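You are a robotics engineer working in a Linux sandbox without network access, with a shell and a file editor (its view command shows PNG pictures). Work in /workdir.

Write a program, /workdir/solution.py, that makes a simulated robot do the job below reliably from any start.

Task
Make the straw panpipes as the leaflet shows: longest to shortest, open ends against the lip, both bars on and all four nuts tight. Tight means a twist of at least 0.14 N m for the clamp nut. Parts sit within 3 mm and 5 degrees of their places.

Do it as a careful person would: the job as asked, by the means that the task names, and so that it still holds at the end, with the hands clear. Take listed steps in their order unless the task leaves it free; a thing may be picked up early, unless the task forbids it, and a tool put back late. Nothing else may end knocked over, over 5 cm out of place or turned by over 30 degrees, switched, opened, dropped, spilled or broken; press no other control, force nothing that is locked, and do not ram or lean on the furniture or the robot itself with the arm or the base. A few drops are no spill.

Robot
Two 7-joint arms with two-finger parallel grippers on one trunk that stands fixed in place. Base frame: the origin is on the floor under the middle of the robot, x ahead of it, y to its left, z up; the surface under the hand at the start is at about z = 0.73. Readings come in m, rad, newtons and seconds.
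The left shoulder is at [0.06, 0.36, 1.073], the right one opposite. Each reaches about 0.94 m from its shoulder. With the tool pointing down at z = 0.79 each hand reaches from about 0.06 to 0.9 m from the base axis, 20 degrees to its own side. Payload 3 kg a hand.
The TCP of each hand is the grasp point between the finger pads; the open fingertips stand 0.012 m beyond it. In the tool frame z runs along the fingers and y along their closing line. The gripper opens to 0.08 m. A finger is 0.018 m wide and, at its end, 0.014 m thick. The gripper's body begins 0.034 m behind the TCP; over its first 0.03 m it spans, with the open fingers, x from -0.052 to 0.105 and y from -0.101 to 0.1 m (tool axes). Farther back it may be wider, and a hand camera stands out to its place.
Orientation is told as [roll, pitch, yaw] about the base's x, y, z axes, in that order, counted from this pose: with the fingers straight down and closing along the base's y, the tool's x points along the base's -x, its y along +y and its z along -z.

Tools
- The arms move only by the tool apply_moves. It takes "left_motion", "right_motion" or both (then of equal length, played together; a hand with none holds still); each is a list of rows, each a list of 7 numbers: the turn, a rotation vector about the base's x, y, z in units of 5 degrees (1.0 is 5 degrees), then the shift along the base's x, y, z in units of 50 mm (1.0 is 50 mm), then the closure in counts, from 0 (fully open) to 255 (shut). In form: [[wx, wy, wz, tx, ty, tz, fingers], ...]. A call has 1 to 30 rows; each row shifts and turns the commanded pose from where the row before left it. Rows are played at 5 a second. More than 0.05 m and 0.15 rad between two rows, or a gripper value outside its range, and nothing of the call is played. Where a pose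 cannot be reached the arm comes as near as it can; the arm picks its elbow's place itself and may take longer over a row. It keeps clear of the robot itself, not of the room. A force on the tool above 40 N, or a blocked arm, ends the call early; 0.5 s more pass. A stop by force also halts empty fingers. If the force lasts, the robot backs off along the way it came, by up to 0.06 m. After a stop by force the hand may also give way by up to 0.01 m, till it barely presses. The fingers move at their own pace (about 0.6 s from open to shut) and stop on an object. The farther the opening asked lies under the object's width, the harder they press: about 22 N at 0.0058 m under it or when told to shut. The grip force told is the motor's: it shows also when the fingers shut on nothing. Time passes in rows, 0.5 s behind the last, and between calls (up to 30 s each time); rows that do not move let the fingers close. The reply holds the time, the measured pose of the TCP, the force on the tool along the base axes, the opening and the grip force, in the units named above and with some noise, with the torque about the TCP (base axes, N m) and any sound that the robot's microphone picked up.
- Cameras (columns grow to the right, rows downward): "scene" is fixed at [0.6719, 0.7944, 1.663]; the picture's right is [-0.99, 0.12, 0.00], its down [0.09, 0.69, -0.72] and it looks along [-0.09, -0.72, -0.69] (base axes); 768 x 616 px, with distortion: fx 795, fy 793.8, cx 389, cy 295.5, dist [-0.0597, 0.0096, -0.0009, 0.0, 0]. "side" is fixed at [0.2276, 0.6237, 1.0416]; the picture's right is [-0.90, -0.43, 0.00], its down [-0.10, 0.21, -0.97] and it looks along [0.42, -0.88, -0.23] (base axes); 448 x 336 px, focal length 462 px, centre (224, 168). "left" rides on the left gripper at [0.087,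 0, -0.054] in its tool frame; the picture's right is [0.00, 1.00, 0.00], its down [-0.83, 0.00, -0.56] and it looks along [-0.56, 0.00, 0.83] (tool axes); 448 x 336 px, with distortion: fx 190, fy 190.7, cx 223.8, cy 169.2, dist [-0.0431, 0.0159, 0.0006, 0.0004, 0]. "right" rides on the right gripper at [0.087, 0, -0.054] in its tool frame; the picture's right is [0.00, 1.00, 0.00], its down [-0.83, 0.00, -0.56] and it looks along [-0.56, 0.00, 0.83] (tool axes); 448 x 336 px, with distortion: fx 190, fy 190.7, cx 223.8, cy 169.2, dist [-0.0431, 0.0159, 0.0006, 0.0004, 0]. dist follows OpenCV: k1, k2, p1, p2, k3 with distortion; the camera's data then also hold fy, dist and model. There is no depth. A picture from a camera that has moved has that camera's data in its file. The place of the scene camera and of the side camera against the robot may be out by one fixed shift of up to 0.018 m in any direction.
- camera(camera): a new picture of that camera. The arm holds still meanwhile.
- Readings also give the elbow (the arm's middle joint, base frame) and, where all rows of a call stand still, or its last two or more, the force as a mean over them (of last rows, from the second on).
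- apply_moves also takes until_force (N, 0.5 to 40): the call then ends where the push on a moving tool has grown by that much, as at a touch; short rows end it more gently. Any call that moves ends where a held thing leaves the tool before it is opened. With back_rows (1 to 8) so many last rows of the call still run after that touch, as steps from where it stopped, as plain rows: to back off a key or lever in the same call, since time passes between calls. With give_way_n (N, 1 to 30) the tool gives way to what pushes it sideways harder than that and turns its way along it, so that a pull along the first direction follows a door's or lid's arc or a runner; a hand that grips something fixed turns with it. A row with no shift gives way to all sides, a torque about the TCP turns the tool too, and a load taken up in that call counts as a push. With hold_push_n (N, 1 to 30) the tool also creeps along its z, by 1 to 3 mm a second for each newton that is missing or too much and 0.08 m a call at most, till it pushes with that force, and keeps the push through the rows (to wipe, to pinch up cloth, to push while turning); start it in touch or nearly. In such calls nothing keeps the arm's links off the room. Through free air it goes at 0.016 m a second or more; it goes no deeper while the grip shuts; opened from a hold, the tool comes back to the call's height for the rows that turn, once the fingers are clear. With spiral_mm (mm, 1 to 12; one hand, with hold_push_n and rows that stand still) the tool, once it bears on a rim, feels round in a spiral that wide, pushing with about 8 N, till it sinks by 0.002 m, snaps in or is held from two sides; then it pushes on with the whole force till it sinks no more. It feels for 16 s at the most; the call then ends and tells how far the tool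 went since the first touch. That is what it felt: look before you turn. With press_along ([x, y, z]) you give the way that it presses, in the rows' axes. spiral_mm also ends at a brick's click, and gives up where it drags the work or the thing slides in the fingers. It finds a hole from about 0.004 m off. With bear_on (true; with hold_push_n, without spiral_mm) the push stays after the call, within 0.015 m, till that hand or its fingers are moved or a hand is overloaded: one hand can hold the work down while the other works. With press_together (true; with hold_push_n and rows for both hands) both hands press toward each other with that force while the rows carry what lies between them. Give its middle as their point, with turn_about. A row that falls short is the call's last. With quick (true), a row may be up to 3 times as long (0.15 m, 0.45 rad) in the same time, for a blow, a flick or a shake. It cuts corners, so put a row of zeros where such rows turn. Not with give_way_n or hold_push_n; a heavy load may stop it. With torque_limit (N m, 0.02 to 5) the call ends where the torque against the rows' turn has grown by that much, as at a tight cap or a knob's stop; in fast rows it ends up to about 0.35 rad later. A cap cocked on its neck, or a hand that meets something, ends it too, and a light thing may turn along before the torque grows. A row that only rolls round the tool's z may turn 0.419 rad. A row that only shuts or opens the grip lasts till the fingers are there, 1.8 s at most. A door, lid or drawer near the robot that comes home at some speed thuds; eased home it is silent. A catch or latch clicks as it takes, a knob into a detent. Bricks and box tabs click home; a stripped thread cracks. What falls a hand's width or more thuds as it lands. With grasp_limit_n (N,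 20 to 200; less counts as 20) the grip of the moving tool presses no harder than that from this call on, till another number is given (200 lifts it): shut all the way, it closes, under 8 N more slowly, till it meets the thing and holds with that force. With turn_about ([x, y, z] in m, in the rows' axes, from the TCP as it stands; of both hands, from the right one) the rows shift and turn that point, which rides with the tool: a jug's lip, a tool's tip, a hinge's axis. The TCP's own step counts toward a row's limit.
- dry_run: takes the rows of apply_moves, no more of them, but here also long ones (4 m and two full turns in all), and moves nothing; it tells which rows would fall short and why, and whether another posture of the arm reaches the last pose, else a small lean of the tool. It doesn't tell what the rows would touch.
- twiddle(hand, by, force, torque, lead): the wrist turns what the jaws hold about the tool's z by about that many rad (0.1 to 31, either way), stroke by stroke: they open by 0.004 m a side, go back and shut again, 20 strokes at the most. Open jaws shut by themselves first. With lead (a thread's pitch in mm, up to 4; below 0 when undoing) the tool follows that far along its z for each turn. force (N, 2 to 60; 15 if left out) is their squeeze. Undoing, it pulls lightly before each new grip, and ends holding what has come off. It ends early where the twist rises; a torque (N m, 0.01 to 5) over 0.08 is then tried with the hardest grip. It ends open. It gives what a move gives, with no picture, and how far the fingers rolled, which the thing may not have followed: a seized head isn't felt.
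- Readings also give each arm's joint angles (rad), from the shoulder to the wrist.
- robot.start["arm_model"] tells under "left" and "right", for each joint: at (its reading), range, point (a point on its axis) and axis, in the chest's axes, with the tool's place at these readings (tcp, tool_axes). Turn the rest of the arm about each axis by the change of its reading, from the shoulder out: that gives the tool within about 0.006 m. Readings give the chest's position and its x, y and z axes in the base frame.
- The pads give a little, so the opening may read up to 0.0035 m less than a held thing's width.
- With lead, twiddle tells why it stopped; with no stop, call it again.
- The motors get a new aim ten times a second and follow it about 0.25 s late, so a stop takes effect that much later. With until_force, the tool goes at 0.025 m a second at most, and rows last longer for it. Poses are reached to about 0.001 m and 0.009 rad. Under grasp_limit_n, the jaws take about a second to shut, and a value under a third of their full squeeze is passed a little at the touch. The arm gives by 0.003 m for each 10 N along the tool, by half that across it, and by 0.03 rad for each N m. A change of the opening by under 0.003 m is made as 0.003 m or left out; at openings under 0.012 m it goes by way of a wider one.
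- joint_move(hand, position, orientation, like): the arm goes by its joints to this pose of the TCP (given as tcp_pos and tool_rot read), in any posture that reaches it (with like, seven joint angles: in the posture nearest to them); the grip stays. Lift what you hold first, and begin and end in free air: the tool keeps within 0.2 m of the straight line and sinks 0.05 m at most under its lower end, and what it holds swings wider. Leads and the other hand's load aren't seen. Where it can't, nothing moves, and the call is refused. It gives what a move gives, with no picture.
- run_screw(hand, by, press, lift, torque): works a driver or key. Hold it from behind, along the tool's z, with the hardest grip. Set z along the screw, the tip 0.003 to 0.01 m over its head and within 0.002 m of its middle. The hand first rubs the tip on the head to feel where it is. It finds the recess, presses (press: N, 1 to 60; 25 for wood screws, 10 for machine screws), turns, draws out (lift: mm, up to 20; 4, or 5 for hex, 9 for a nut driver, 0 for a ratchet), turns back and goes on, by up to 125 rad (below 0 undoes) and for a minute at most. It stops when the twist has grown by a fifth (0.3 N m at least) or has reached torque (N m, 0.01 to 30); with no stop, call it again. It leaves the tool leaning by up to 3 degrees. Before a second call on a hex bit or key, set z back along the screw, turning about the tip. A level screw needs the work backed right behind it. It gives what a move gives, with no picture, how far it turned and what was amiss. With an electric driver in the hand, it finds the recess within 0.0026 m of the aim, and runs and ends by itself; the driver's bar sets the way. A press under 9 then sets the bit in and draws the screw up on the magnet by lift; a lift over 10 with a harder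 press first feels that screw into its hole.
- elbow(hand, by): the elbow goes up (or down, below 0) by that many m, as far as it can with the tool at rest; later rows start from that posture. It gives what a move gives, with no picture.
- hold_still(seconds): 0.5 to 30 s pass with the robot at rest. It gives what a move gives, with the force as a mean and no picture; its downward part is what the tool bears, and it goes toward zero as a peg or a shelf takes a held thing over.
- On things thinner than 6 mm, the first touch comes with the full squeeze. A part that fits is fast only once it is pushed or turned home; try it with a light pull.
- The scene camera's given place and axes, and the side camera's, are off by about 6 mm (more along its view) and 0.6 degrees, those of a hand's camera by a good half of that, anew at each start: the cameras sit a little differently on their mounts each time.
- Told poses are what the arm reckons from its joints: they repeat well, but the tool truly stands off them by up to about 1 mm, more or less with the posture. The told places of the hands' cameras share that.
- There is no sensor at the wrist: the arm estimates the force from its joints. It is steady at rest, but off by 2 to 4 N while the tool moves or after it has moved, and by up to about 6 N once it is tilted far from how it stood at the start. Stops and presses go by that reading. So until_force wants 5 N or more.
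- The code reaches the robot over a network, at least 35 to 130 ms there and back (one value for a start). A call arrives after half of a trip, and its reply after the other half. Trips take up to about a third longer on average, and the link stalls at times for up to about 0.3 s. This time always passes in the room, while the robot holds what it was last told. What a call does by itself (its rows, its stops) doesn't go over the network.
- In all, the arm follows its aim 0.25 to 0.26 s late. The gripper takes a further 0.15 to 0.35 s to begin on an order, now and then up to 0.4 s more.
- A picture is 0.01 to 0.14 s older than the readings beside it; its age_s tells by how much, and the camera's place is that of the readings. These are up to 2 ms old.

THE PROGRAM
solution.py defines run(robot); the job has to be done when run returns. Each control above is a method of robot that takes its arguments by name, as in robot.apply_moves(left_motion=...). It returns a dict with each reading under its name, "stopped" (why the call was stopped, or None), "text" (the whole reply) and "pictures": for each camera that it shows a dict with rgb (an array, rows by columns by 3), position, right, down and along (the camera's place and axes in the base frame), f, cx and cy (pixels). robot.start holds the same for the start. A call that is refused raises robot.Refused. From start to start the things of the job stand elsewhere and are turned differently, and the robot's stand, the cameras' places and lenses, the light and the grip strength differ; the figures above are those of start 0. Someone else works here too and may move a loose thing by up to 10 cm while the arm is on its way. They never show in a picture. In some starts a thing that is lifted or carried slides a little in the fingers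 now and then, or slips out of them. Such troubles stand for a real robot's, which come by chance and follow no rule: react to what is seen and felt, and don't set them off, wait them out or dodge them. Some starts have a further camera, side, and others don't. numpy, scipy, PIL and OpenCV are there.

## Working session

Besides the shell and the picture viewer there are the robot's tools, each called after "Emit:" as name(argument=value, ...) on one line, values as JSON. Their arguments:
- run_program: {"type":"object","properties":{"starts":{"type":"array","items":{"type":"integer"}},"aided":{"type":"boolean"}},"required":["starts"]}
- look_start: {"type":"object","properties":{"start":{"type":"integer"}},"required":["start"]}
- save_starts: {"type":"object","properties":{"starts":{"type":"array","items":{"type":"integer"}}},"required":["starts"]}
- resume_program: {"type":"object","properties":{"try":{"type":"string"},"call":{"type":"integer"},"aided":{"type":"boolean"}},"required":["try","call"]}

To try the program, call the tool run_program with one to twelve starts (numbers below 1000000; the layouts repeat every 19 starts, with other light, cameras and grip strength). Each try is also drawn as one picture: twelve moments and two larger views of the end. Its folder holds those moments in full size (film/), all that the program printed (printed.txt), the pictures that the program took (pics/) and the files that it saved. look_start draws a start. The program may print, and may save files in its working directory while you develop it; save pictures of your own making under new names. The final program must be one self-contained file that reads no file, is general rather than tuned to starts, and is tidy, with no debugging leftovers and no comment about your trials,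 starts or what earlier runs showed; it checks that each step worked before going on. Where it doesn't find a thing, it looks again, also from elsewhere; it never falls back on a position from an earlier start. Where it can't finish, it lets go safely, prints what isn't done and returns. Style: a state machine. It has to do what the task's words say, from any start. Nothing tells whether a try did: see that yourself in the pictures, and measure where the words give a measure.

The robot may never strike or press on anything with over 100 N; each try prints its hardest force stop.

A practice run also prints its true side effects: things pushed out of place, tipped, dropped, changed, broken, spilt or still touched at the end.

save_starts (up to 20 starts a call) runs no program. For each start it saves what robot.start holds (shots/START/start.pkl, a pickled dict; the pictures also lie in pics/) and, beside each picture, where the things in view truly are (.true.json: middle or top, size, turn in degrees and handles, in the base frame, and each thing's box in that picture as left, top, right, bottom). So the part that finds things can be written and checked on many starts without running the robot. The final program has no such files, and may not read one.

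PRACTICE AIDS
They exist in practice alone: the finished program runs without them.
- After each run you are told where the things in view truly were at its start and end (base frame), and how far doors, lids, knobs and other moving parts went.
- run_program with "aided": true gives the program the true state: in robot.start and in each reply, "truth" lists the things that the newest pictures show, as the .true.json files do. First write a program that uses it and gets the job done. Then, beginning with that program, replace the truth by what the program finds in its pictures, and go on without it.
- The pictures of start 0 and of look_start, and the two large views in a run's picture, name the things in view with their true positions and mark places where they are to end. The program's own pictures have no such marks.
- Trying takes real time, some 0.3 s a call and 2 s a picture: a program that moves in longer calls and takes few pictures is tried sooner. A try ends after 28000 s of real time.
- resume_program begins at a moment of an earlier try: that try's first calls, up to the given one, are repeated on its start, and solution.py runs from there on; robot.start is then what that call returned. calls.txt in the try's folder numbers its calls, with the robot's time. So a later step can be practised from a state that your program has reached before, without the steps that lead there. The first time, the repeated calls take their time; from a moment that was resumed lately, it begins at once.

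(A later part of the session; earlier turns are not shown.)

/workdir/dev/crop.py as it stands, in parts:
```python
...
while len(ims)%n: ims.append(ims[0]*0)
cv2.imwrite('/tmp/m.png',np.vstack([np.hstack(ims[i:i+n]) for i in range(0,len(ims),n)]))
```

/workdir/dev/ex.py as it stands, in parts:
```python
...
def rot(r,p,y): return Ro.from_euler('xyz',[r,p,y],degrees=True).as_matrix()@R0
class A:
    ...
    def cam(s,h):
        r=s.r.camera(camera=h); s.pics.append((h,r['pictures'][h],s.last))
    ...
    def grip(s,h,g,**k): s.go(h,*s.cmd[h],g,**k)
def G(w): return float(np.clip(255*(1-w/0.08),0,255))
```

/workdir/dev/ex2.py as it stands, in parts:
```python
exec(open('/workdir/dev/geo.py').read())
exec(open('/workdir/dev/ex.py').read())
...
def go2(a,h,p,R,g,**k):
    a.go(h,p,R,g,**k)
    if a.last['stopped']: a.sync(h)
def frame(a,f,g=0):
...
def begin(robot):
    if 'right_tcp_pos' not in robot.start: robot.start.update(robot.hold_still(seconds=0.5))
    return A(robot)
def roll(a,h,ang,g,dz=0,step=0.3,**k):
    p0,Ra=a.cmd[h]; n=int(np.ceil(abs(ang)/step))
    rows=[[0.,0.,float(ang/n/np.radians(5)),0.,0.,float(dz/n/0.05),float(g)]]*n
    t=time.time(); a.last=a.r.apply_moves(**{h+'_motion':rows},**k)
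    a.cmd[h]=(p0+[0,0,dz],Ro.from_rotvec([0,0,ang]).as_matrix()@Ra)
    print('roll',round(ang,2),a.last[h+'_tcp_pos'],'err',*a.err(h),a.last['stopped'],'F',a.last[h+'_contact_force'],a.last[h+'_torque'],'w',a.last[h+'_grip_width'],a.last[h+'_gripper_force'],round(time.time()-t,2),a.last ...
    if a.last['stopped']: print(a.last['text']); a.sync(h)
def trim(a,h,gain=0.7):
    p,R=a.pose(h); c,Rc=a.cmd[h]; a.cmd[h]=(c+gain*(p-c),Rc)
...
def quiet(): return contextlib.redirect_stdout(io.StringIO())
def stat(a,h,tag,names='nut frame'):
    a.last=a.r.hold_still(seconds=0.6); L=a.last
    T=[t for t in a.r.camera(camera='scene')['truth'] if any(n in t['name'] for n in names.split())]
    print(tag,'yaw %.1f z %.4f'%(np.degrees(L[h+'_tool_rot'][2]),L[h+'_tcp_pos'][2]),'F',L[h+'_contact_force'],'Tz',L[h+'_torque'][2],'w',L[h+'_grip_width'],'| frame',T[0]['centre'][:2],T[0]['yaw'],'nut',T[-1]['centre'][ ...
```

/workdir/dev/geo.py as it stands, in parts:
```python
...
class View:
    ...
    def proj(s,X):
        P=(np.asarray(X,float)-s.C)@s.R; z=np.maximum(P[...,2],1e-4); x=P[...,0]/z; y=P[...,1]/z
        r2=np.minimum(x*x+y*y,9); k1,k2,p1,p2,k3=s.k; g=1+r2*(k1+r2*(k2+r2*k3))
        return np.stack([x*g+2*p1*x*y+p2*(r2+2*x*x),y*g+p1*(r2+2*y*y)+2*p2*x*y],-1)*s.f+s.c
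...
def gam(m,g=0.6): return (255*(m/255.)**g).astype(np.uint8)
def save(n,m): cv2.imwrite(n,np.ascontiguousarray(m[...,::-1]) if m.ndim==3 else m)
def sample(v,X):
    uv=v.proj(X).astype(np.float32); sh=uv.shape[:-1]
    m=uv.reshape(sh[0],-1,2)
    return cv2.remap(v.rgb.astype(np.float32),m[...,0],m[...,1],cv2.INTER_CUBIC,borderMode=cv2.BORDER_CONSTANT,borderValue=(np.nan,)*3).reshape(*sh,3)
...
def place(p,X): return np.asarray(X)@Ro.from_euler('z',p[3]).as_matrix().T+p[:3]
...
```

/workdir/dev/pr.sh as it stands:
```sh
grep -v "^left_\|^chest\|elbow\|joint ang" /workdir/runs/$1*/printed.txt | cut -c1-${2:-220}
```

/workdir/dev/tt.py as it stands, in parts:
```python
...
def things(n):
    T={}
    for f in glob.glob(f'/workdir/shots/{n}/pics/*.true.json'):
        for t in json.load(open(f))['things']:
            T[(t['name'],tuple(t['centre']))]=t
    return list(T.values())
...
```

```bash
cd /workdir; cat > solution.py <<'E'
exec(open('/workdir/dev/ex2.py').read())
def yawcam(a,h):
    p=a.r.camera(camera=h)['pictures'][h]; r=p['right']; return np.arctan2(r[1],r[0])*1000
def run(robot):
    a=begin(robot); h='right'; f=np.array([0.59716,-0.21951,0.73597,-0.0028]); s=place(f,[0.0296,0.125,0])
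    R=rot(0,0,90); O=G(0.024)
    with quiet():
        go2(a,h,[*s[:2],0.80],R,O); trim(a,h); go2(a,h,[*s[:2],0.767],R,O,step=0.01)
    for k in range(12):
        sg=1 if k%2==0 else -1
        with quiet(): a.grip(h,255); roll(a,h,sg*0.07,255,step=0.04)
        o=[a.last[h+'_torque'][2]]; y=[yawcam(a,h)]
        for j in range(2):
            L=robot.hold_still(seconds=0.5); o.append(L[h+'_torque'][2]); y.append(yawcam(a,h))
        with quiet(): a.grip(h,O)
        o.append(a.last[h+'_torque'][2]); y.append(yawcam(a,h)); L=robot.hold_still(seconds=0.5); o.append(L[h+'_torque'][2]); y.append(yawcam(a,h))
        print(sg,o,np.round(np.array(y)-y[-1],1),a.r.camera(camera='scene')['truth'][0]['yaw'])
    # weigh bar, then frame by its end block
    with quiet():
        go2(a,h,[*s[:2],0.80],R,O); s=place(f,[0.0296,0,0]); go2(a,h,[*s[:2],0.80],R,O); go2(a,h,[*s[:2],0.767],R,O,step=0.01)
    for k in range(3):
        with quiet(): a.grip(h,255); go2(a,h,[*s[:2],0.771],R,255)
        F=robot.hold_still(seconds=2)[h+'_mean force']
        with quiet(): a.grip(h,O)
        print('bar',np.array(F)-robot.hold_still(seconds=2)[h+'_mean force'])
        with quiet(): go2(a,h,[*s[:2],0.767],R,O)
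E
```

```text
(no output)
```

Emit:
resume_program(try="007_start0", call=34, aided=true)

```text
start 0: the program ran to its end; ended at 157 s after 167 calls; force stops 0; side effects: none; picture: runs/015_start0/film.png
truly, at the start (base frame, m): panpipe frame middle [0.724, -0.22, 0.752], turned -90.0 degrees; long straw pipe middle [0.652, -0.478, 0.75], turned -89.0 degrees; long straw pipe middle [0.643, 0.121, 0.75], turned -90.0 degrees; long straw pipe middle [0.631, -0.605, 0.75], turned -89.0 degrees; long straw pipe middle [0.628, 0.205, 0.75], turned -90.0 degrees; long straw pipe middle [0.619, 0.037, 0.75], turned -90.0 degrees; long straw pipe middle [0.608, -0.521, 0.749], turned -89.0 degrees; long straw pipe middle [0.604, -0.005, 0.75], turned -90.0 degrees; short straw pipe middle [0.6, 0.163, 0.75], turned -90.0 degrees; short straw pipe middle [0.592, -0.563, 0.75], turned -89.0 degrees; short straw pipe middle [0.589, 0.079, 0.75], turned -90.0 degrees; short straw pipe middle [0.583, -0.437, 0.75], turned -89.0 degrees; clamp bar middle [0.541, -0.22, 0.748], turned -88.0 degrees; clamp bar middle [0.585, -0.219, 0.748], turned -88.0 degrees; clamp nut middle [0.798, 0.025, 0.743], turned -90.0 degrees; clamp nut middle [0.824, -0.501, 0.738], turned -47.0 degrees
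truly, at the end (base frame, m): panpipe frame middle [0.688, -0.22, 0.752], turned -89.0 degrees; long straw pipe middle [0.652, -0.478, 0.75], turned -89.0 degrees; long straw pipe middle [0.643, 0.121, 0.75], turned -90.0 degrees; long straw pipe middle [0.631, -0.605, 0.75], turned -89.0 degrees; long straw pipe middle [0.628, 0.205, 0.75], turned -90.0 degrees; long straw pipe middle [0.619, 0.037, 0.75], turned -90.0 degrees; long straw pipe middle [0.608, -0.521, 0.749], turned -89.0 degrees; long straw pipe middle [0.604, -0.005, 0.75], turned -90.0 degrees; short straw pipe middle [0.6, 0.163, 0.75], turned -90.0 degrees; short straw pipe middle [0.592, -0.563, 0.75], turned -89.0 degrees; short straw pipe middle [0.589, 0.079, 0.75], turned -90.0 degrees; short straw pipe middle [0.583, -0.437, 0.75], turned -89.0 degrees; clamp bar middle [0.627, -0.22, 0.759], turned -90.0 degrees; clamp bar middle [0.572, -0.219, 0.748], turned -90.0 degrees; clamp nut middle [0.798, 0.025, 0.743], turned -90.0 degrees; clamp nut middle [0.824, -0.501, 0.738], turned -47.0 degrees
1 [0.05, 0.05, 0.03, 0.15, 0.16] [0.9 0.3 0.  0.1 0. ] -87.0
-1 [0.1, 0.1, 0.1, 0.11, 0.1] [0.4 0.2 0.1 0.  0. ] -89.0
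1 [0.06, -0.02, -0.04, 0.09, 0.09] [0. 0. 0. 0. 0.] -87.0
-1 [0.25, 0.25, 0.23, 0.08, 0.08] [-0.1  0.1  0.   0.   0. ] -89.0
1 [-0.16, -0.15, -0.13, 0.07, 0.07] [-9.5 -9.  -8.7  0.   0. ] -87.0
-1 [0.07, 0.11, 0.12, 0.04, 0.04] [0.3 0.  0.  0.  0. ] -89.0
1 [-0.25, -0.22, -0.21, -0.02, -0.02] [-9.8 -9.4 -9.1  0.1  0. ] -87.0
-1 [0.07, 0.07, 0.08, 0.04, 0.04] [-0.1  0.   0.   0.   0. ] -89.0
1 [-0.1, -0.03, -0.01, 0.11, 0.1] [-0.5 -0.2  0.   0.   0. ] -87.0
-1 [0.25, 0.21, 0.22, 0.11, 0.11] [ 0.   0.1  0.  -0.1  0. ] -89.0
1 [-0.02, 0.03, 0.06, 0.18, 0.18] [-0.8 -0.2  0.   0.   0. ] -87.0
-1 [0.29, 0.27, 0.28, 0.15, 0.15] [ 0.3  0.1  0.  -0.1  0. ] -89.0
bar [-0.02  0.   -0.32]
bar [-0.03  0.03 -0.35]
bar [ 0.01 -0.02 -0.33]
```

```bash
cd /workdir; cat > solution.py <<'E'
exec(open('/workdir/dev/ex2.py').read())
def T(a,L):
    A_=a.r.camera(camera='scene')['truth']; t=[t for t in A_ if abs(t['size'][2]-L)<0.0015 and 'straw' in t['name']][0]; return t,A_[0]
def run(robot):
    a=begin(robot); h='right'; f=np.array([0.59729,-0.21976,0.73597,-0.0024]); V=rot(0,0,0)
    for k,L,depth in((0,0.219,0.001),(1,0.174,0.002),(2,0.097,0.0005)):
        t,_=T(a,L); yaw=t['yaw']+90; d=np.array([np.cos(np.radians(yaw)),np.sin(np.radians(yaw)),0])
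        g=np.array(t['centre'])+d*(0.039-L/2); R=rot(0,0,yaw); O=G(0.026)
        with quiet():
            go2(a,h,g+[0,0,0.05],R,O); trim(a,h); a.cam(h); go2(a,h,g+[0,0,0.008],R,O,step=0.02); a.cam(h); a.grip(h,255,grasp_limit_n=20); w=a.last[h+'_grip_width']
            go2(a,h,g+[0,0,0.06],R,255); a.cam(h)
            q=place(f,[0.0153+0.039+0.004,0.12-0.024*k,0])
            go2(a,h,[*q[:2],0.805],V,255); trim(a,h); go2(a,h,[*q[:2],0.7675],V,255,step=0.02); a.cam(h); t0,_=T(a,L)
            a.grip(h,G(0.017)); t1,F=T(a,L); a.cam(h)
            go2(a,h,[*q[:2],0.770],V,255); a.grip(h,255); trim(a,h)
            go2(a,h,[*q[:2],0.766-depth],V,255,step=0.002,tail=1); F1=a.last[h+'_contact_force']; z1=a.last[h+'_tcp_pos']
            go2(a,h,[q[0]-0.005,q[1],0.766-depth],V,255,step=0.002,tail=1); F2=a.last[h+'_contact_force']; z2=a.last[h+'_tcp_pos']; a.cam(h)
            go2(a,h,[q[0]-0.005,q[1],0.81],V,G(0.026)); t2,F_=T(a,L); a.cam(h)
        print(k,w,[(np.round(np.array(t['centre'])-[L/2,0,0],4),t['yaw'],t['tilt']) for t in(t0,t1,t2)],F['centre'],F_['centre'],F1,F2,z1,z2)
    with quiet(): f=frame(a,f)
    print(f)
    pickle.dump((a.pics,f),open('pics7.pkl','wb'))
E
```

```text
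(no output)
```

Emit:
resume_program(try="007_start0", call=13, aided=true)

```text
start 0: the program ran to its end; ended at 74 s after 71 calls; force stops 0; side effects: none; picture: runs/016_start0/film.png
truly, at the start (base frame, m): panpipe frame middle [0.724, -0.22, 0.752], turned -90.0 degrees; long straw pipe middle [0.652, -0.478, 0.75], turned -89.0 degrees; long straw pipe middle [0.643, 0.121, 0.75], turned -90.0 degrees; long straw pipe middle [0.631, -0.605, 0.75], turned -89.0 degrees; long straw pipe middle [0.628, 0.205, 0.75], turned -90.0 degrees; long straw pipe middle [0.619, 0.037, 0.75], turned -90.0 degrees; long straw pipe middle [0.608, -0.521, 0.749], turned -89.0 degrees; long straw pipe middle [0.604, -0.005, 0.75], turned -90.0 degrees; short straw pipe middle [0.6, 0.163, 0.75], turned -90.0 degrees; short straw pipe middle [0.592, -0.563, 0.75], turned -89.0 degrees; short straw pipe middle [0.589, 0.079, 0.75], turned -90.0 degrees; short straw pipe middle [0.583, -0.437, 0.75], turned -89.0 degrees; clamp bar middle [0.541, -0.22, 0.748], turned -88.0 degrees; clamp bar middle [0.585, -0.219, 0.748], turned -88.0 degrees; clamp nut middle [0.798, 0.025, 0.743], turned -90.0 degrees; clamp nut middle [0.824, -0.501, 0.738], turned -47.0 degrees
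truly, at the end (base frame, m): panpipe frame middle [0.688, -0.219, 0.752], turned -90.0 degrees; long straw pipe middle [0.725, -0.099, 0.748], turned -90.0 degrees; long straw pipe middle [0.643, 0.121, 0.75], turned -90.0 degrees; long straw pipe middle [0.699, -0.123, 0.748], turned -90.0 degrees; long straw pipe middle [0.628, 0.205, 0.75], turned -90.0 degrees; long straw pipe middle [0.619, 0.037, 0.75], turned -90.0 degrees; long straw pipe middle [0.609, -0.521, 0.749], turned -89.0 degrees; long straw pipe middle [0.604, -0.005, 0.75], turned -90.0 degrees; short straw pipe middle [0.6, 0.163, 0.75], turned -90.0 degrees; short straw pipe middle [0.665, -0.147, 0.745], turned -90.0 degrees; short straw pipe middle [0.589, 0.079, 0.75], turned -90.0 degrees; short straw pipe middle [0.583, -0.437, 0.75], turned -89.0 degrees; clamp bar middle [0.529, -0.219, 0.748], turned -90.0 degrees; clamp bar middle [0.573, -0.219, 0.748], turned -90.0 degrees; clamp nut middle [0.798, 0.025, 0.743], turned -90.0 degrees; clamp nut middle [0.824, -0.501, 0.738], turned -47.0 degrees
0 0.0109 [(array([ 0.6155, -0.1   ,  0.759 ]), -90.0, 90), (array([ 0.6155, -0.099 ,  0.748 ]), -90.0, 90), (array([ 0.6155, -0.099 ,  0.748 ]), -90.0, 90)] [0.688, -0.219, 0.752] [0.688, -0.219, 0.752] [-0.4, -0.1, 0.3] [0.1, -0.2, -0.1] [0.656, -0.1, 0.7658] [0.6511, -0.0994, 0.7658]
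1 0.0105 [(array([ 0.616, -0.123,  0.759]), -90.0, 90), (array([ 0.617, -0.124,  0.748]), -90.0, 90), (array([ 0.612, -0.123,  0.748]), -90.0, 90)] [0.688, -0.219, 0.752] [0.688, -0.219, 0.752] [-0.8, -0.9, 4.7] [1.9, -0.5, 6.2] [0.6556, -0.1237, 0.7657] [0.6509, -0.124, 0.7657]
2 0.0105 [(array([ 0.6155, -0.147 ,  0.759 ]), -90.0, 90), (array([ 0.6165, -0.147 ,  0.745 ]), -90.0, 94), (array([ 0.6165, -0.147 ,  0.745 ]), -90.0, 94)] [0.688, -0.219, 0.752] [0.688, -0.219, 0.752] [-1.1, 0.8, 1.0] [-1.2, 1.3, 1.7] [0.6553, -0.1476, 0.7658] [0.6505, -0.1477, 0.7655]
[ 0.5969 -0.2196  0.736  -0.0024]
```

```bash
cd /workdir; python3 - <<'E'
import sys; sys.path.insert(0,'dev'); from tt import things
for n in(12,31): print([t for t in things(n) if 'nut' in t['name'] or 'frame' in t['name']])
E
cat > solution.py <<'E'
exec(open('/workdir/dev/ex2.py').read())
def run(robot):
    a=begin(robot); h='right'; s=np.array([0.6272,-0.0718,0.7805]); O=G(0.032)
    # reach table
    for hh,sy in(('right',-0.36),('left',0.36)):
      for tilt in(0,5,10,15):
        o=[]
        for d in np.arange(0.78,0.88,0.005):
            hd=np.radians(22 if hh=='right' else -22); p=np.array([0.06+d*np.cos(hd),sy+d*np.sin(hd),0.781]); R=rot(0,-tilt,np.degrees(hd))
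            p0,Ra=a.cmd[hh]; w=Ro.from_matrix(R@Ra.T).as_rotvec()
            r=robot.dry_run(**{hh+'_motion':[[float(x) for x in[*(w/np.radians(5)),*((p-p0)/0.05),0]]]})
            if len(o)==0: first=r['text']
            o.append(d)
            if r['text']!=first: print(hh,tilt,round(d,3),first[:150],'|',r['text'][:300]); break
    with quiet(): a.grip(h,O); go2(a,h,s,rot(0,0,0),O)
    for tilt in(12,):
      for rep in range(2):
        with quiet(): go2(a,h,s,rot(0,-tilt,65),O); a.grip(h,255)
        a.cam(h); stat(a,h,'gripped')
        for k in range(1,11):
            with quiet(): go2(a,h,s,rot(0,-tilt,65-8*k),255)
            stat(a,h,str(k))
            y=a.r.camera(camera='scene')['truth'][0]['yaw']
            if y<-93: break
        a.cam(h)
        with quiet(): a.grip(h,O)
        stat(a,h,'open')
        if y<-93: break
E
```

```text
[{'name': 'panpipe frame', 'centre': [0.724, -0.17, 0.752], 'size': [0.324, 0.203, 0.045], 'yaw': -90.0, 'tilt': 0, 'foot_top_z': [0.73, 0.775], 'box': [-5, 132, 118, 212]}, {'name': 'clamp nut', 'centre': [0.837, 0.08, 0.74], 'size': [0.022, 0.022, 0.014], 'yaw': -82.0, 'tilt': 90, 'foot_top_z': [0.726, 0.755], 'box': [146, 206, 155, 215]}, {'name': 'clamp nut', 'centre': [0.781, -0.386, 0.743], 'size': [0.022, 0.022, 0.014], 'yaw': 12.0, 'tilt': 0, 'foot_top_z': [0.736, 0.75]}]
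[{'name': 'panpipe frame', 'centre': [0.724, -0.17, 0.752], 'size': [0.324, 0.203, 0.045], 'yaw': -90.0, 'tilt': 0, 'foot_top_z': [0.73, 0.775], 'box': [-5, 164, 143, 223]}, {'name': 'clamp nut', 'centre': [0.837, 0.08, 0.74], 'size': [0.022, 0.022, 0.014], 'yaw': -82.0, 'tilt': 90, 'foot_top_z': [0.726, 0.755], 'box': [169, 225, 178, 233]}, {'name': 'clamp nut', 'centre': [0.781, -0.386, 0.743], 'size': [0.022, 0.022, 0.014], 'yaw': 12.0, 'tilt': 0, 'foot_top_z': [0.736, 0.75], 'box': [-3, 212, 9, 220]}]
```

Emit:
resume_program(try="013_start0", call=221, aided=true)

```text
start 0: the program ran to its end; ended at 222 s after 115 calls; force stops 0; side effects: none; picture: runs/017_start0/film.png
truly, at the start (base frame, m): panpipe frame middle [0.724, -0.22, 0.752], turned -90.0 degrees; long straw pipe middle [0.652, -0.478, 0.75], turned -89.0 degrees; long straw pipe middle [0.643, 0.121, 0.75], turned -90.0 degrees; long straw pipe middle [0.631, -0.605, 0.75], turned -89.0 degrees; long straw pipe middle [0.628, 0.205, 0.75], turned -90.0 degrees; long straw pipe middle [0.619, 0.037, 0.75], turned -90.0 degrees; long straw pipe middle [0.608, -0.521, 0.749], turned -89.0 degrees; long straw pipe middle [0.604, -0.005, 0.75], turned -90.0 degrees; short straw pipe middle [0.6, 0.163, 0.75], turned -90.0 degrees; short straw pipe middle [0.592, -0.563, 0.75], turned -89.0 degrees; short straw pipe middle [0.589, 0.079, 0.75], turned -90.0 degrees; short straw pipe middle [0.583, -0.437, 0.75], turned -89.0 degrees; clamp bar middle [0.541, -0.22, 0.748], turned -88.0 degrees; clamp bar middle [0.585, -0.219, 0.748], turned -88.0 degrees; clamp nut middle [0.798, 0.025, 0.743], turned -90.0 degrees; clamp nut middle [0.824, -0.501, 0.738],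 turned -47.0 degrees
truly, at the end (base frame, m): panpipe frame middle [0.675, -0.224, 0.752], turned -95.0 degrees; long straw pipe middle [0.652, -0.478, 0.75], turned -89.0 degrees; long straw pipe middle [0.643, 0.121, 0.75], turned -90.0 degrees; long straw pipe middle [0.631, -0.605, 0.75], turned -89.0 degrees; long straw pipe middle [0.628, 0.205, 0.75], turned -90.0 degrees; long straw pipe middle [0.619, 0.037, 0.75], turned -90.0 degrees; long straw pipe middle [0.608, -0.521, 0.749], turned -89.0 degrees; long straw pipe middle [0.604, -0.005, 0.75], turned -90.0 degrees; short straw pipe middle [0.6, 0.163, 0.75], turned -90.0 degrees; short straw pipe middle [0.592, -0.563, 0.75], turned -89.0 degrees; short straw pipe middle [0.589, 0.079, 0.75], turned -90.0 degrees; short straw pipe middle [0.583, -0.437, 0.75], turned -89.0 degrees; clamp bar middle [0.614, -0.219, 0.759], turned -95.0 degrees; clamp bar middle [0.557, -0.22, 0.748], turned -94.0 degrees; clamp nut middle [0.798, 0.025, 0.743], turned -90.0 degrees; clamp nut middle [0.627, -0.071, 0.771], turned -61.0 degrees
right 0 0.81 every row is in reach | right hand would fall short: row 1 (row 1: the arm is stretched; short by 0.008 m and 0.035 rad; no clear posture reaches the last pose from here; it does with the tool turned by [0.192, -0.489, 0.0] rad about the base axes)
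right 5 0.825 every row is in reach | right hand would fall short: row 1 (row 1: the arm is stretched; short by 0.007 m and 0.017 rad; no clear posture reaches the last pose from here; it does with the tool turned by [0.192, -0.489, 0.0] rad about the base axes)
right 10 0.84 every row is in reach | right hand would fall short: row 1 (row 1: the arm is stretched; short by 0.007 m and 0.017 rad; no clear posture reaches the last pose from here; it does with the tool turned by [0.192, -0.489, 0.0] rad about the base axes)
right 15 0.855 every row is in reach | right hand would fall short: row 1 (row 1: the arm is stretched; short by 0.008 m and 0.017 rad; no clear posture reaches the last pose from here)
left 0 0.81 every row is in reach | left hand would fall short: row 1 (row 1: the arm is stretched; short by 0.008 m and 0.0 rad; no clear posture reaches the last pose from here; it does with the tool turned by [-0.192, -0.489, 0.0] rad about the base axes)
left 5 0.825 every row is in reach | left hand would fall short: row 1 (row 1: the arm is stretched; short by 0.007 m and 0.0 rad; no clear posture reaches the last pose from here; it does with the tool turned by [-0.192, -0.489, 0.0] rad about the base axes)
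left 10 0.84 every row is in reach | left hand would fall short: row 1 (row 1: the arm is stretched; short by 0.006 m and 0.0 rad; no clear posture reaches the last pose from here; it does with the tool turned by [-0.192, -0.489, 0.0] rad about the base axes)
left 15 0.855 every row is in reach | left hand would fall short: row 1 (row 1: the arm is stretched; short by 0.007 m and 0.0 rad; no clear posture reaches the last pose from here)
gripped yaw 65.0 z 0.7800 F [-3.8, -2.9, 2.3] Tz 0.15 w 0.0206 | frame [0.688, -0.22] -90.0 nut 0.771 -39.0 []
1 yaw 57.4 z 0.7800 F [-1.2, -0.7, 0.0] Tz 0.26 w 0.0206 | frame [0.687, -0.22] -90.0 nut 0.771 -46.0 []
2 yaw 49.2 z 0.7800 F [1.8, -1.2, 1.8] Tz 0.36 w 0.0206 | frame [0.687, -0.22] -91.0 nut 0.771 -55.0 []
3 yaw 41.2 z 0.7800 F [1.6, -1.0, 0.8] Tz 0.3 w 0.0206 | frame [0.675, -0.224] -95.0 nut 0.771 -61.0 []
open yaw 41.2 z 0.7804 F [1.1, -1.3, 0.6] Tz 0.14 w 0.0318 | frame [0.675, -0.224] -95.0 nut 0.771 -61.0 []
```

```bash
cd /workdir; dev/pr.sh 017 420 | head -12
```

```text
right 0 0.81 every row is in reach | right hand would fall short: row 1 (row 1: the arm is stretched; short by 0.008 m and 0.035 rad; no clear posture reaches the last pose from here; it does with the tool turned by [0.192, -0.489, 0.0] rad about the base axes)
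right 5 0.825 every row is in reach | right hand would fall short: row 1 (row 1: the arm is stretched; short by 0.007 m and 0.017 rad; no clear posture reaches the last pose from here; it does with the tool turned by [0.192, -0.489, 0.0] rad about the base axes)
right 10 0.84 every row is in reach | right hand would fall short: row 1 (row 1: the arm is stretched; short by 0.007 m and 0.017 rad; no clear posture reaches the last pose from here; it does with the tool turned by [0.192, -0.489, 0.0] rad about the base axes)
right 15 0.855 every row is in reach | right hand would fall short: row 1 (row 1: the arm is stretched; short by 0.008 m and 0.017 rad; no clear posture reaches the last pose from here)
left 0 0.81 every row is in reach | left hand would fall short: row 1 (row 1: the arm is stretched; short by 0.008 m and 0.0 rad; no clear posture reaches the last pose from here; it does with the tool turned by [-0.192, -0.489, 0.0] rad about the base axes)
left 5 0.825 every row is in reach | left hand would fall short: row 1 (row 1: the arm is stretched; short by 0.007 m and 0.0 rad; no clear posture reaches the last pose from here; it does with the tool turned by [-0.192, -0.489, 0.0] rad about the base axes)
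left 10 0.84 every row is in reach | left hand would fall short: row 1 (row 1: the arm is stretched; short by 0.006 m and 0.0 rad; no clear posture reaches the last pose from here; it does with the tool turned by [-0.192, -0.489, 0.0] rad about the base axes)
left 15 0.855 every row is in reach | left hand would fall short: row 1 (row 1: the arm is stretched; short by 0.007 m and 0.0 rad; no clear posture reaches the last pose from here)
gripped yaw 65.0 z 0.7800 F [-3.8, -2.9, 2.3] Tz 0.15 w 0.0206 | frame [0.688, -0.22] -90.0 nut 0.771 -39.0 []
1 yaw 57.4 z 0.7800 F [-1.2, -0.7, 0.0] Tz 0.26 w 0.0206 | frame [0.687, -0.22] -90.0 nut 0.771 -46.0 []
2 yaw 49.2 z 0.7800 F [1.8, -1.2, 1.8] Tz 0.36 w 0.0206 | frame [0.687, -0.22] -91.0 nut 0.771 -55.0 []
3 yaw 41.2 z 0.7800 F [1.6, -1.0, 0.8] Tz 0.3 w 0.0206 | frame [0.675, -0.224] -95.0 nut 0.771 -61.0 []
```

```bash
cd /workdir; cat > /tmp/a.py <<'E'
exec(open('/workdir/dev/geo.py').read())
ims=[]
for n in range(0,38,1):
    st=pickle.load(open(f'shots/{n}/start.pkl','rb'))
    for h in('right','left'):
        m=st['pictures'][h]['rgb'][90:250]; m=m.copy(); cv2.putText(m,f'{n}{h[0]}',(5,15),0,0.5,(0,255,255),1); ims.append(m)
ims=ims[:48]
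save('/tmp/m.png',np.vstack([np.hstack(ims[i:i+4]) for i in range(0,48,4)]))
E
python3 /tmp/a.py
```

```text
(no output)
```

View /tmp/m.png

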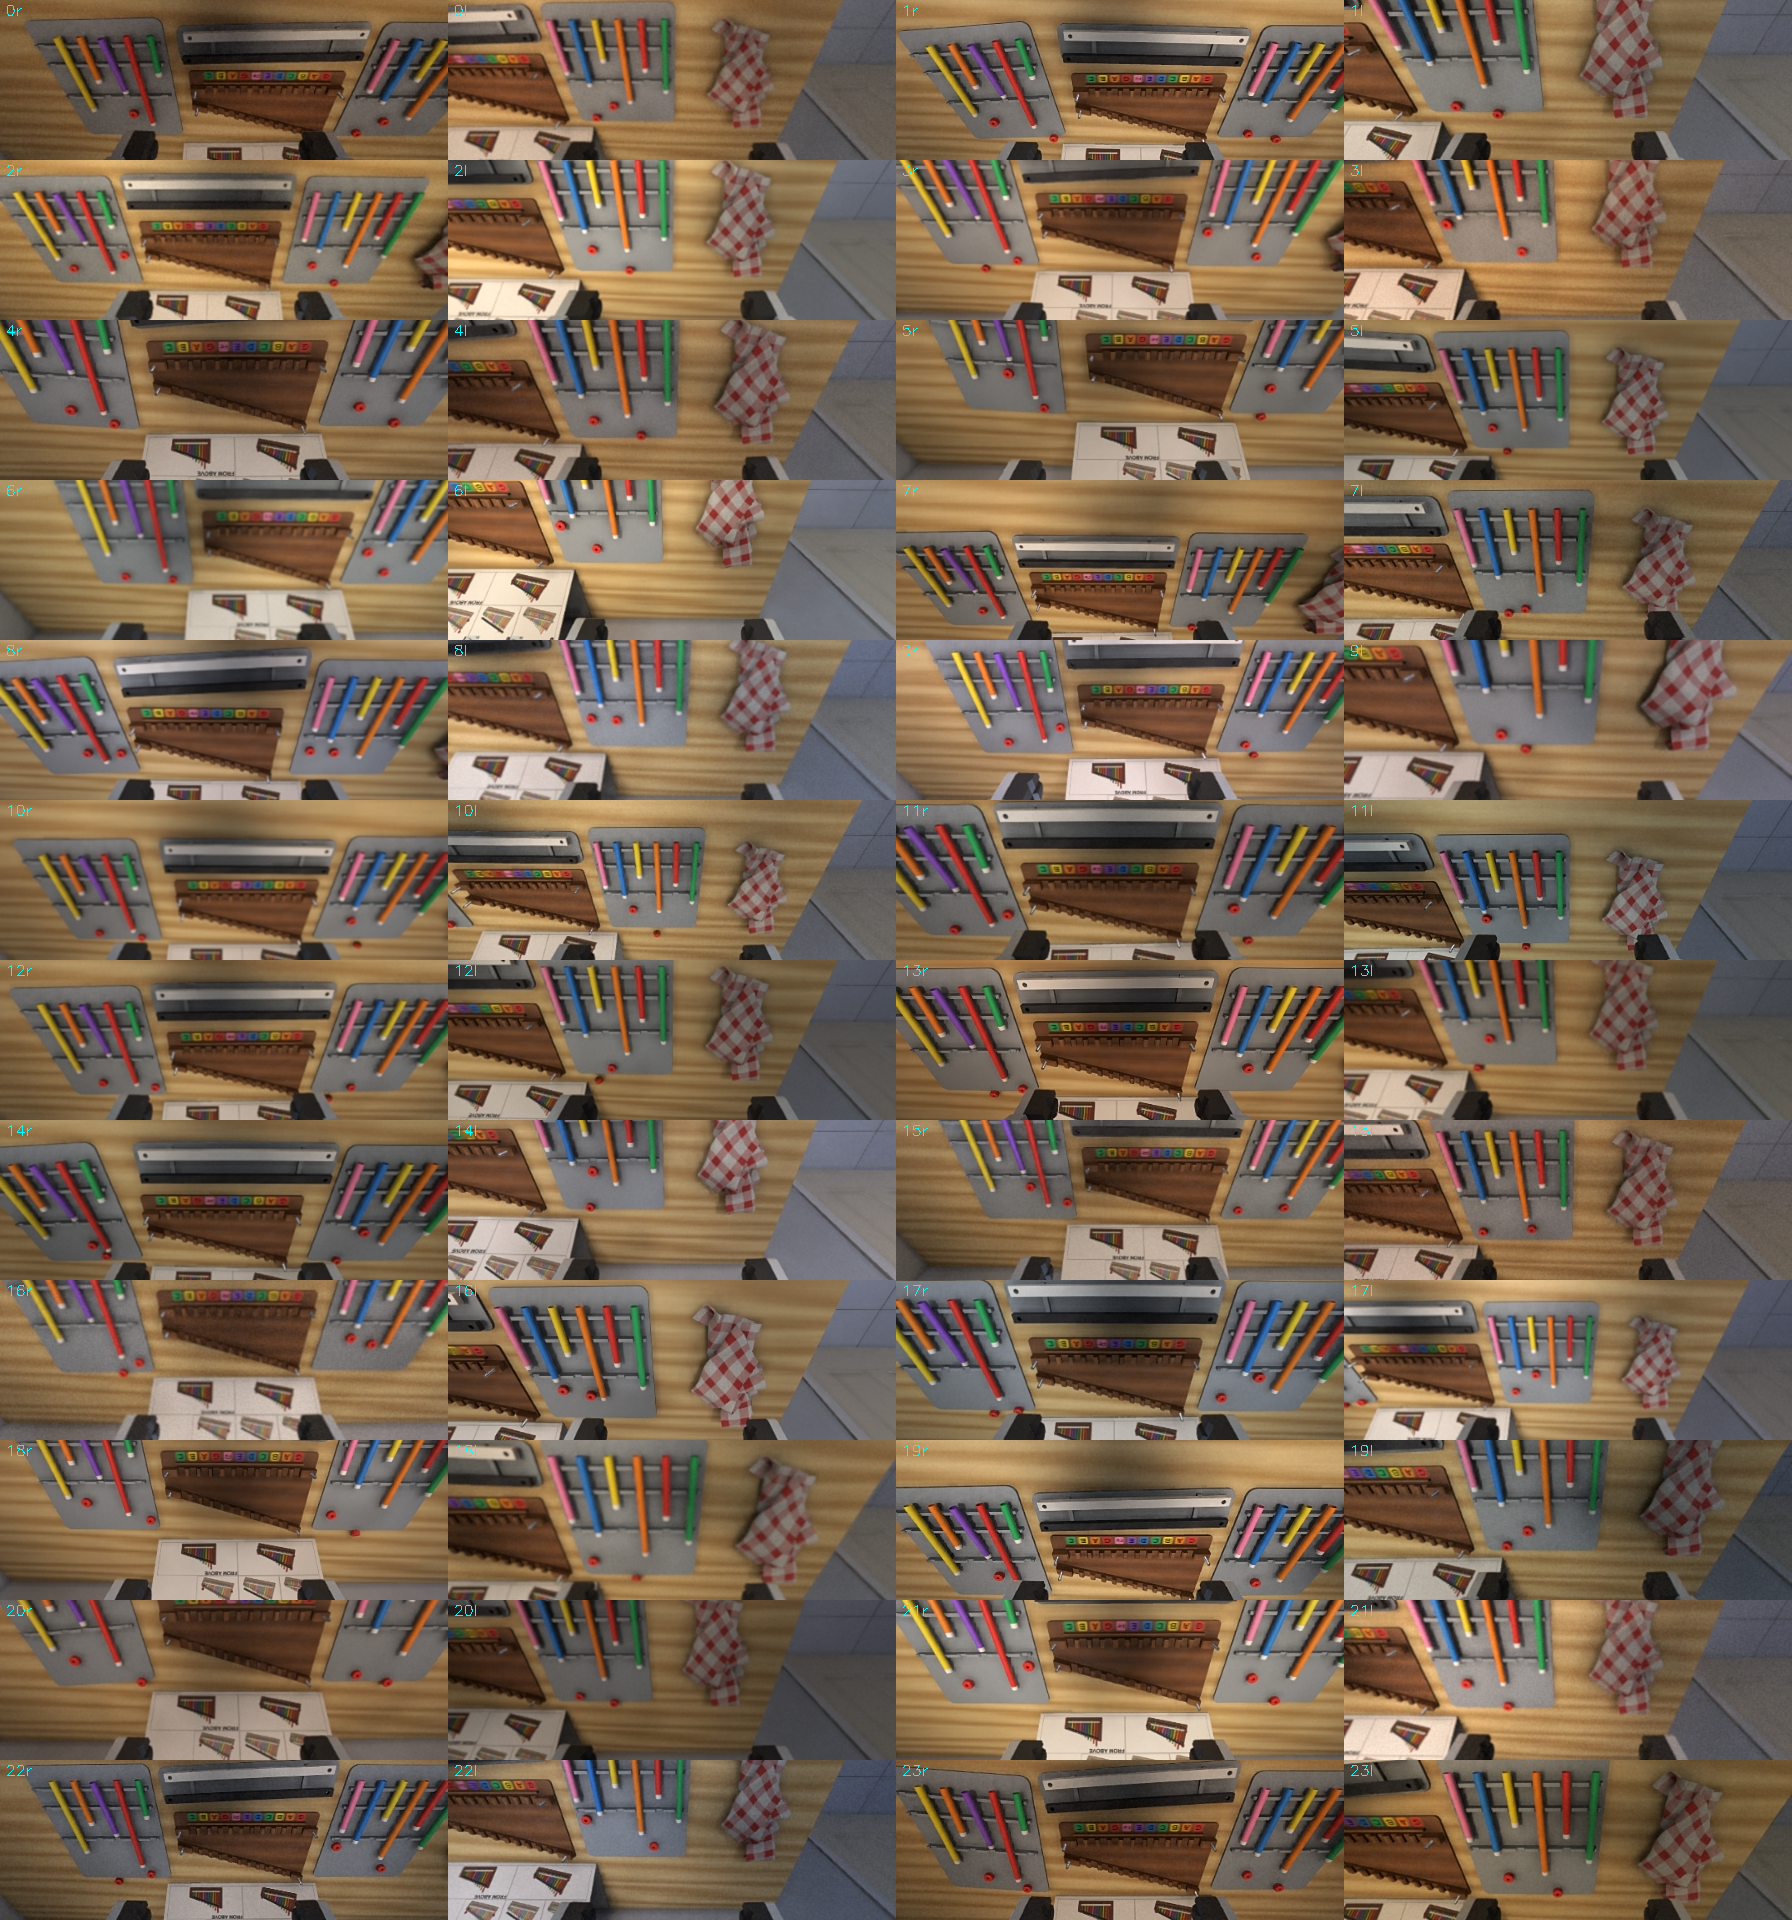

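```bash
cd /workdir; cat > /tmp/a.py <<'E'
exec(open('/workdir/dev/geo.py').read())
import sys; sys.path.insert(0,'/workdir/dev'); from tt import things
from collections import defaultdict
D=defaultdict(list)
names={219:'red',195:'orange',174:'yellow',164:'green',146:'blue',130:'purple',116:'pink',109:'red',97:'orange',87:'yellow',82:'green'}
for n in range(38):
    st=pickle.load(open(f'shots/{n}/start.pkl','rb')); T=things(n); f=np.array([t for t in T if 'frame' in t['name']][0]['centre'])
    for h in('right','left'):
        v=View(st['pictures'][h])
        def add(k,X,best=False):
            X=np.array(X,float)
            if best:
                c=[]
                for dy in np.arange(-0.008,0.0081,0.001):
                    uv=v.proj(X+[0,dy,0])
                    if not((uv>[10,10])&(uv<[438,210])).all(): return
                    p=np.median(sample(v,(X+[0,dy,0])[None])[0],0); c.append((p.max()-p.min(),tuple(p)))
                D[k].append(max(c)[1]); return
            uv=v.proj(X)
            if((uv>[10,10])&(uv<[438,210])).all(): D[k].append(np.median(sample(v,X[None])[0],0))
        for t in T:
            if 'straw' in t['name']:
                L=t['size'][2]; yaw=np.radians(t['yaw']+90); add(names[round(L*1000)],[np.array(t['centre'])+s*L*np.array([np.cos(yaw),np.sin(yaw),0]) for s in np.linspace(-.3,.3,9)],True)
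            if 'nut' in t['name']: add('nut',[np.array(t['centre'])+[0.006*np.cos(s),0.006*np.sin(s),0.003] for s in range(6)],True)
        add('table',[[f[0]-0.26+0.003*i,f[1]+0.01*i,0.73] for i in range(9)]); add('table',[[0.7,f[1]+0.50+0.002*i,0.73] for i in range(9)])
        add('frame',[[f[0]-0.02,f[1]+0.05+0.005*i,0.736] for i in range(9)]); add('rack',[[f[0]+0.03,f[1]+0.39+0.002*i,0.736] for i in range(9)])
for k,c in D.items():
    c=np.array(c,np.float32); hsv=cv2.cvtColor(c[None]/255,cv2.COLOR_RGB2HSV)[0]; H=(hsv[:,0]+60)%360-60
    print(f'{k:7}',len(c),'H',np.round(np.percentile(H,[0,5,50,95,100])),'S',np.round(np.percentile(hsv[:,1],[0,5,50,95,100]),2),'V',np.round(np.percentile(hsv[:,2],[0,50,100]),2),np.round(np.median(c/c.sum(1)[:,None],0),3))
E
python3 /tmp/a.py
```

```text
red     78 H [1. 2. 4. 5. 6.] S [0.68 0.73 0.77 0.81 0.83] V [0.49 0.74 0.99] [0.663 0.184 0.152]
yellow  94 H [42. 45. 48. 51. 52.] S [0.69 0.73 0.79 0.83 0.86] V [0.49 0.8  1.01] [0.487 0.407 0.104]
blue    74 H [207. 208. 211. 214. 214.] S [0.59 0.63 0.68 0.73 0.75] V [0.47 0.63 0.81] [0.164 0.329 0.507]
purple  38 H [267. 267. 275. 283. 287.] S [0.48 0.5  0.54 0.58 0.59] V [0.43 0.57 0.8 ] [0.347 0.204 0.447]
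pink    75 H [-28. -23. -15. -10.  -7.] S [0.41 0.43 0.46 0.5  0.52] V [0.6  0.84 0.99] [0.457 0.245 0.297]
orange  92 H [22. 24. 25. 27. 28.] S [0.74 0.77 0.82 0.86 0.88] V [0.56 0.81 1.01] [0.585 0.307 0.107]
green   81 H [131. 133. 138. 143. 146.] S [0.51 0.59 0.65 0.69 0.72] V [0.33 0.52 0.72] [0.184 0.528 0.288]
table   75 H [28. 32. 35. 39. 41.] S [0.33 0.38 0.46 0.52 0.56] V [0.3  0.54 0.8 ] [0.426 0.343 0.23 ]
frame   70 H [19. 20. 23. 25. 25.] S [0.51 0.54 0.6  0.65 0.69] V [0.23 0.36 0.59] [0.494 0.31  0.197]
rack    63 H [ -9.  10.  40. 234. 280.] S [0.   0.01 0.06 0.13 0.19] V [0.33 0.47 0.62] [0.339 0.333 0.327]
nut     73 H [ 1.  1.  4.  6. 12.] S [0.63 0.7  0.76 0.81 0.83] V [0.44 0.67 0.93] [0.655 0.186 0.157]
```

```bash
cd /workdir; python3 - <<'E'
exec(open('/workdir/dev/geo.py').read())
P,f=pickle.load(open('runs/016_start0/pics7.pkl','rb'))
ims=[gam(p[1]['rgb'],0.8) for p in P[:15]]
ims=[ims[i] for i in(0,1,2,3,4,6,7,8,9,11,13,14)]
save('/tmp/m.png',np.vstack([np.hstack(ims[i:i+4]) for i in range(0,12,4)]))
E
```

```text
(no output)
```

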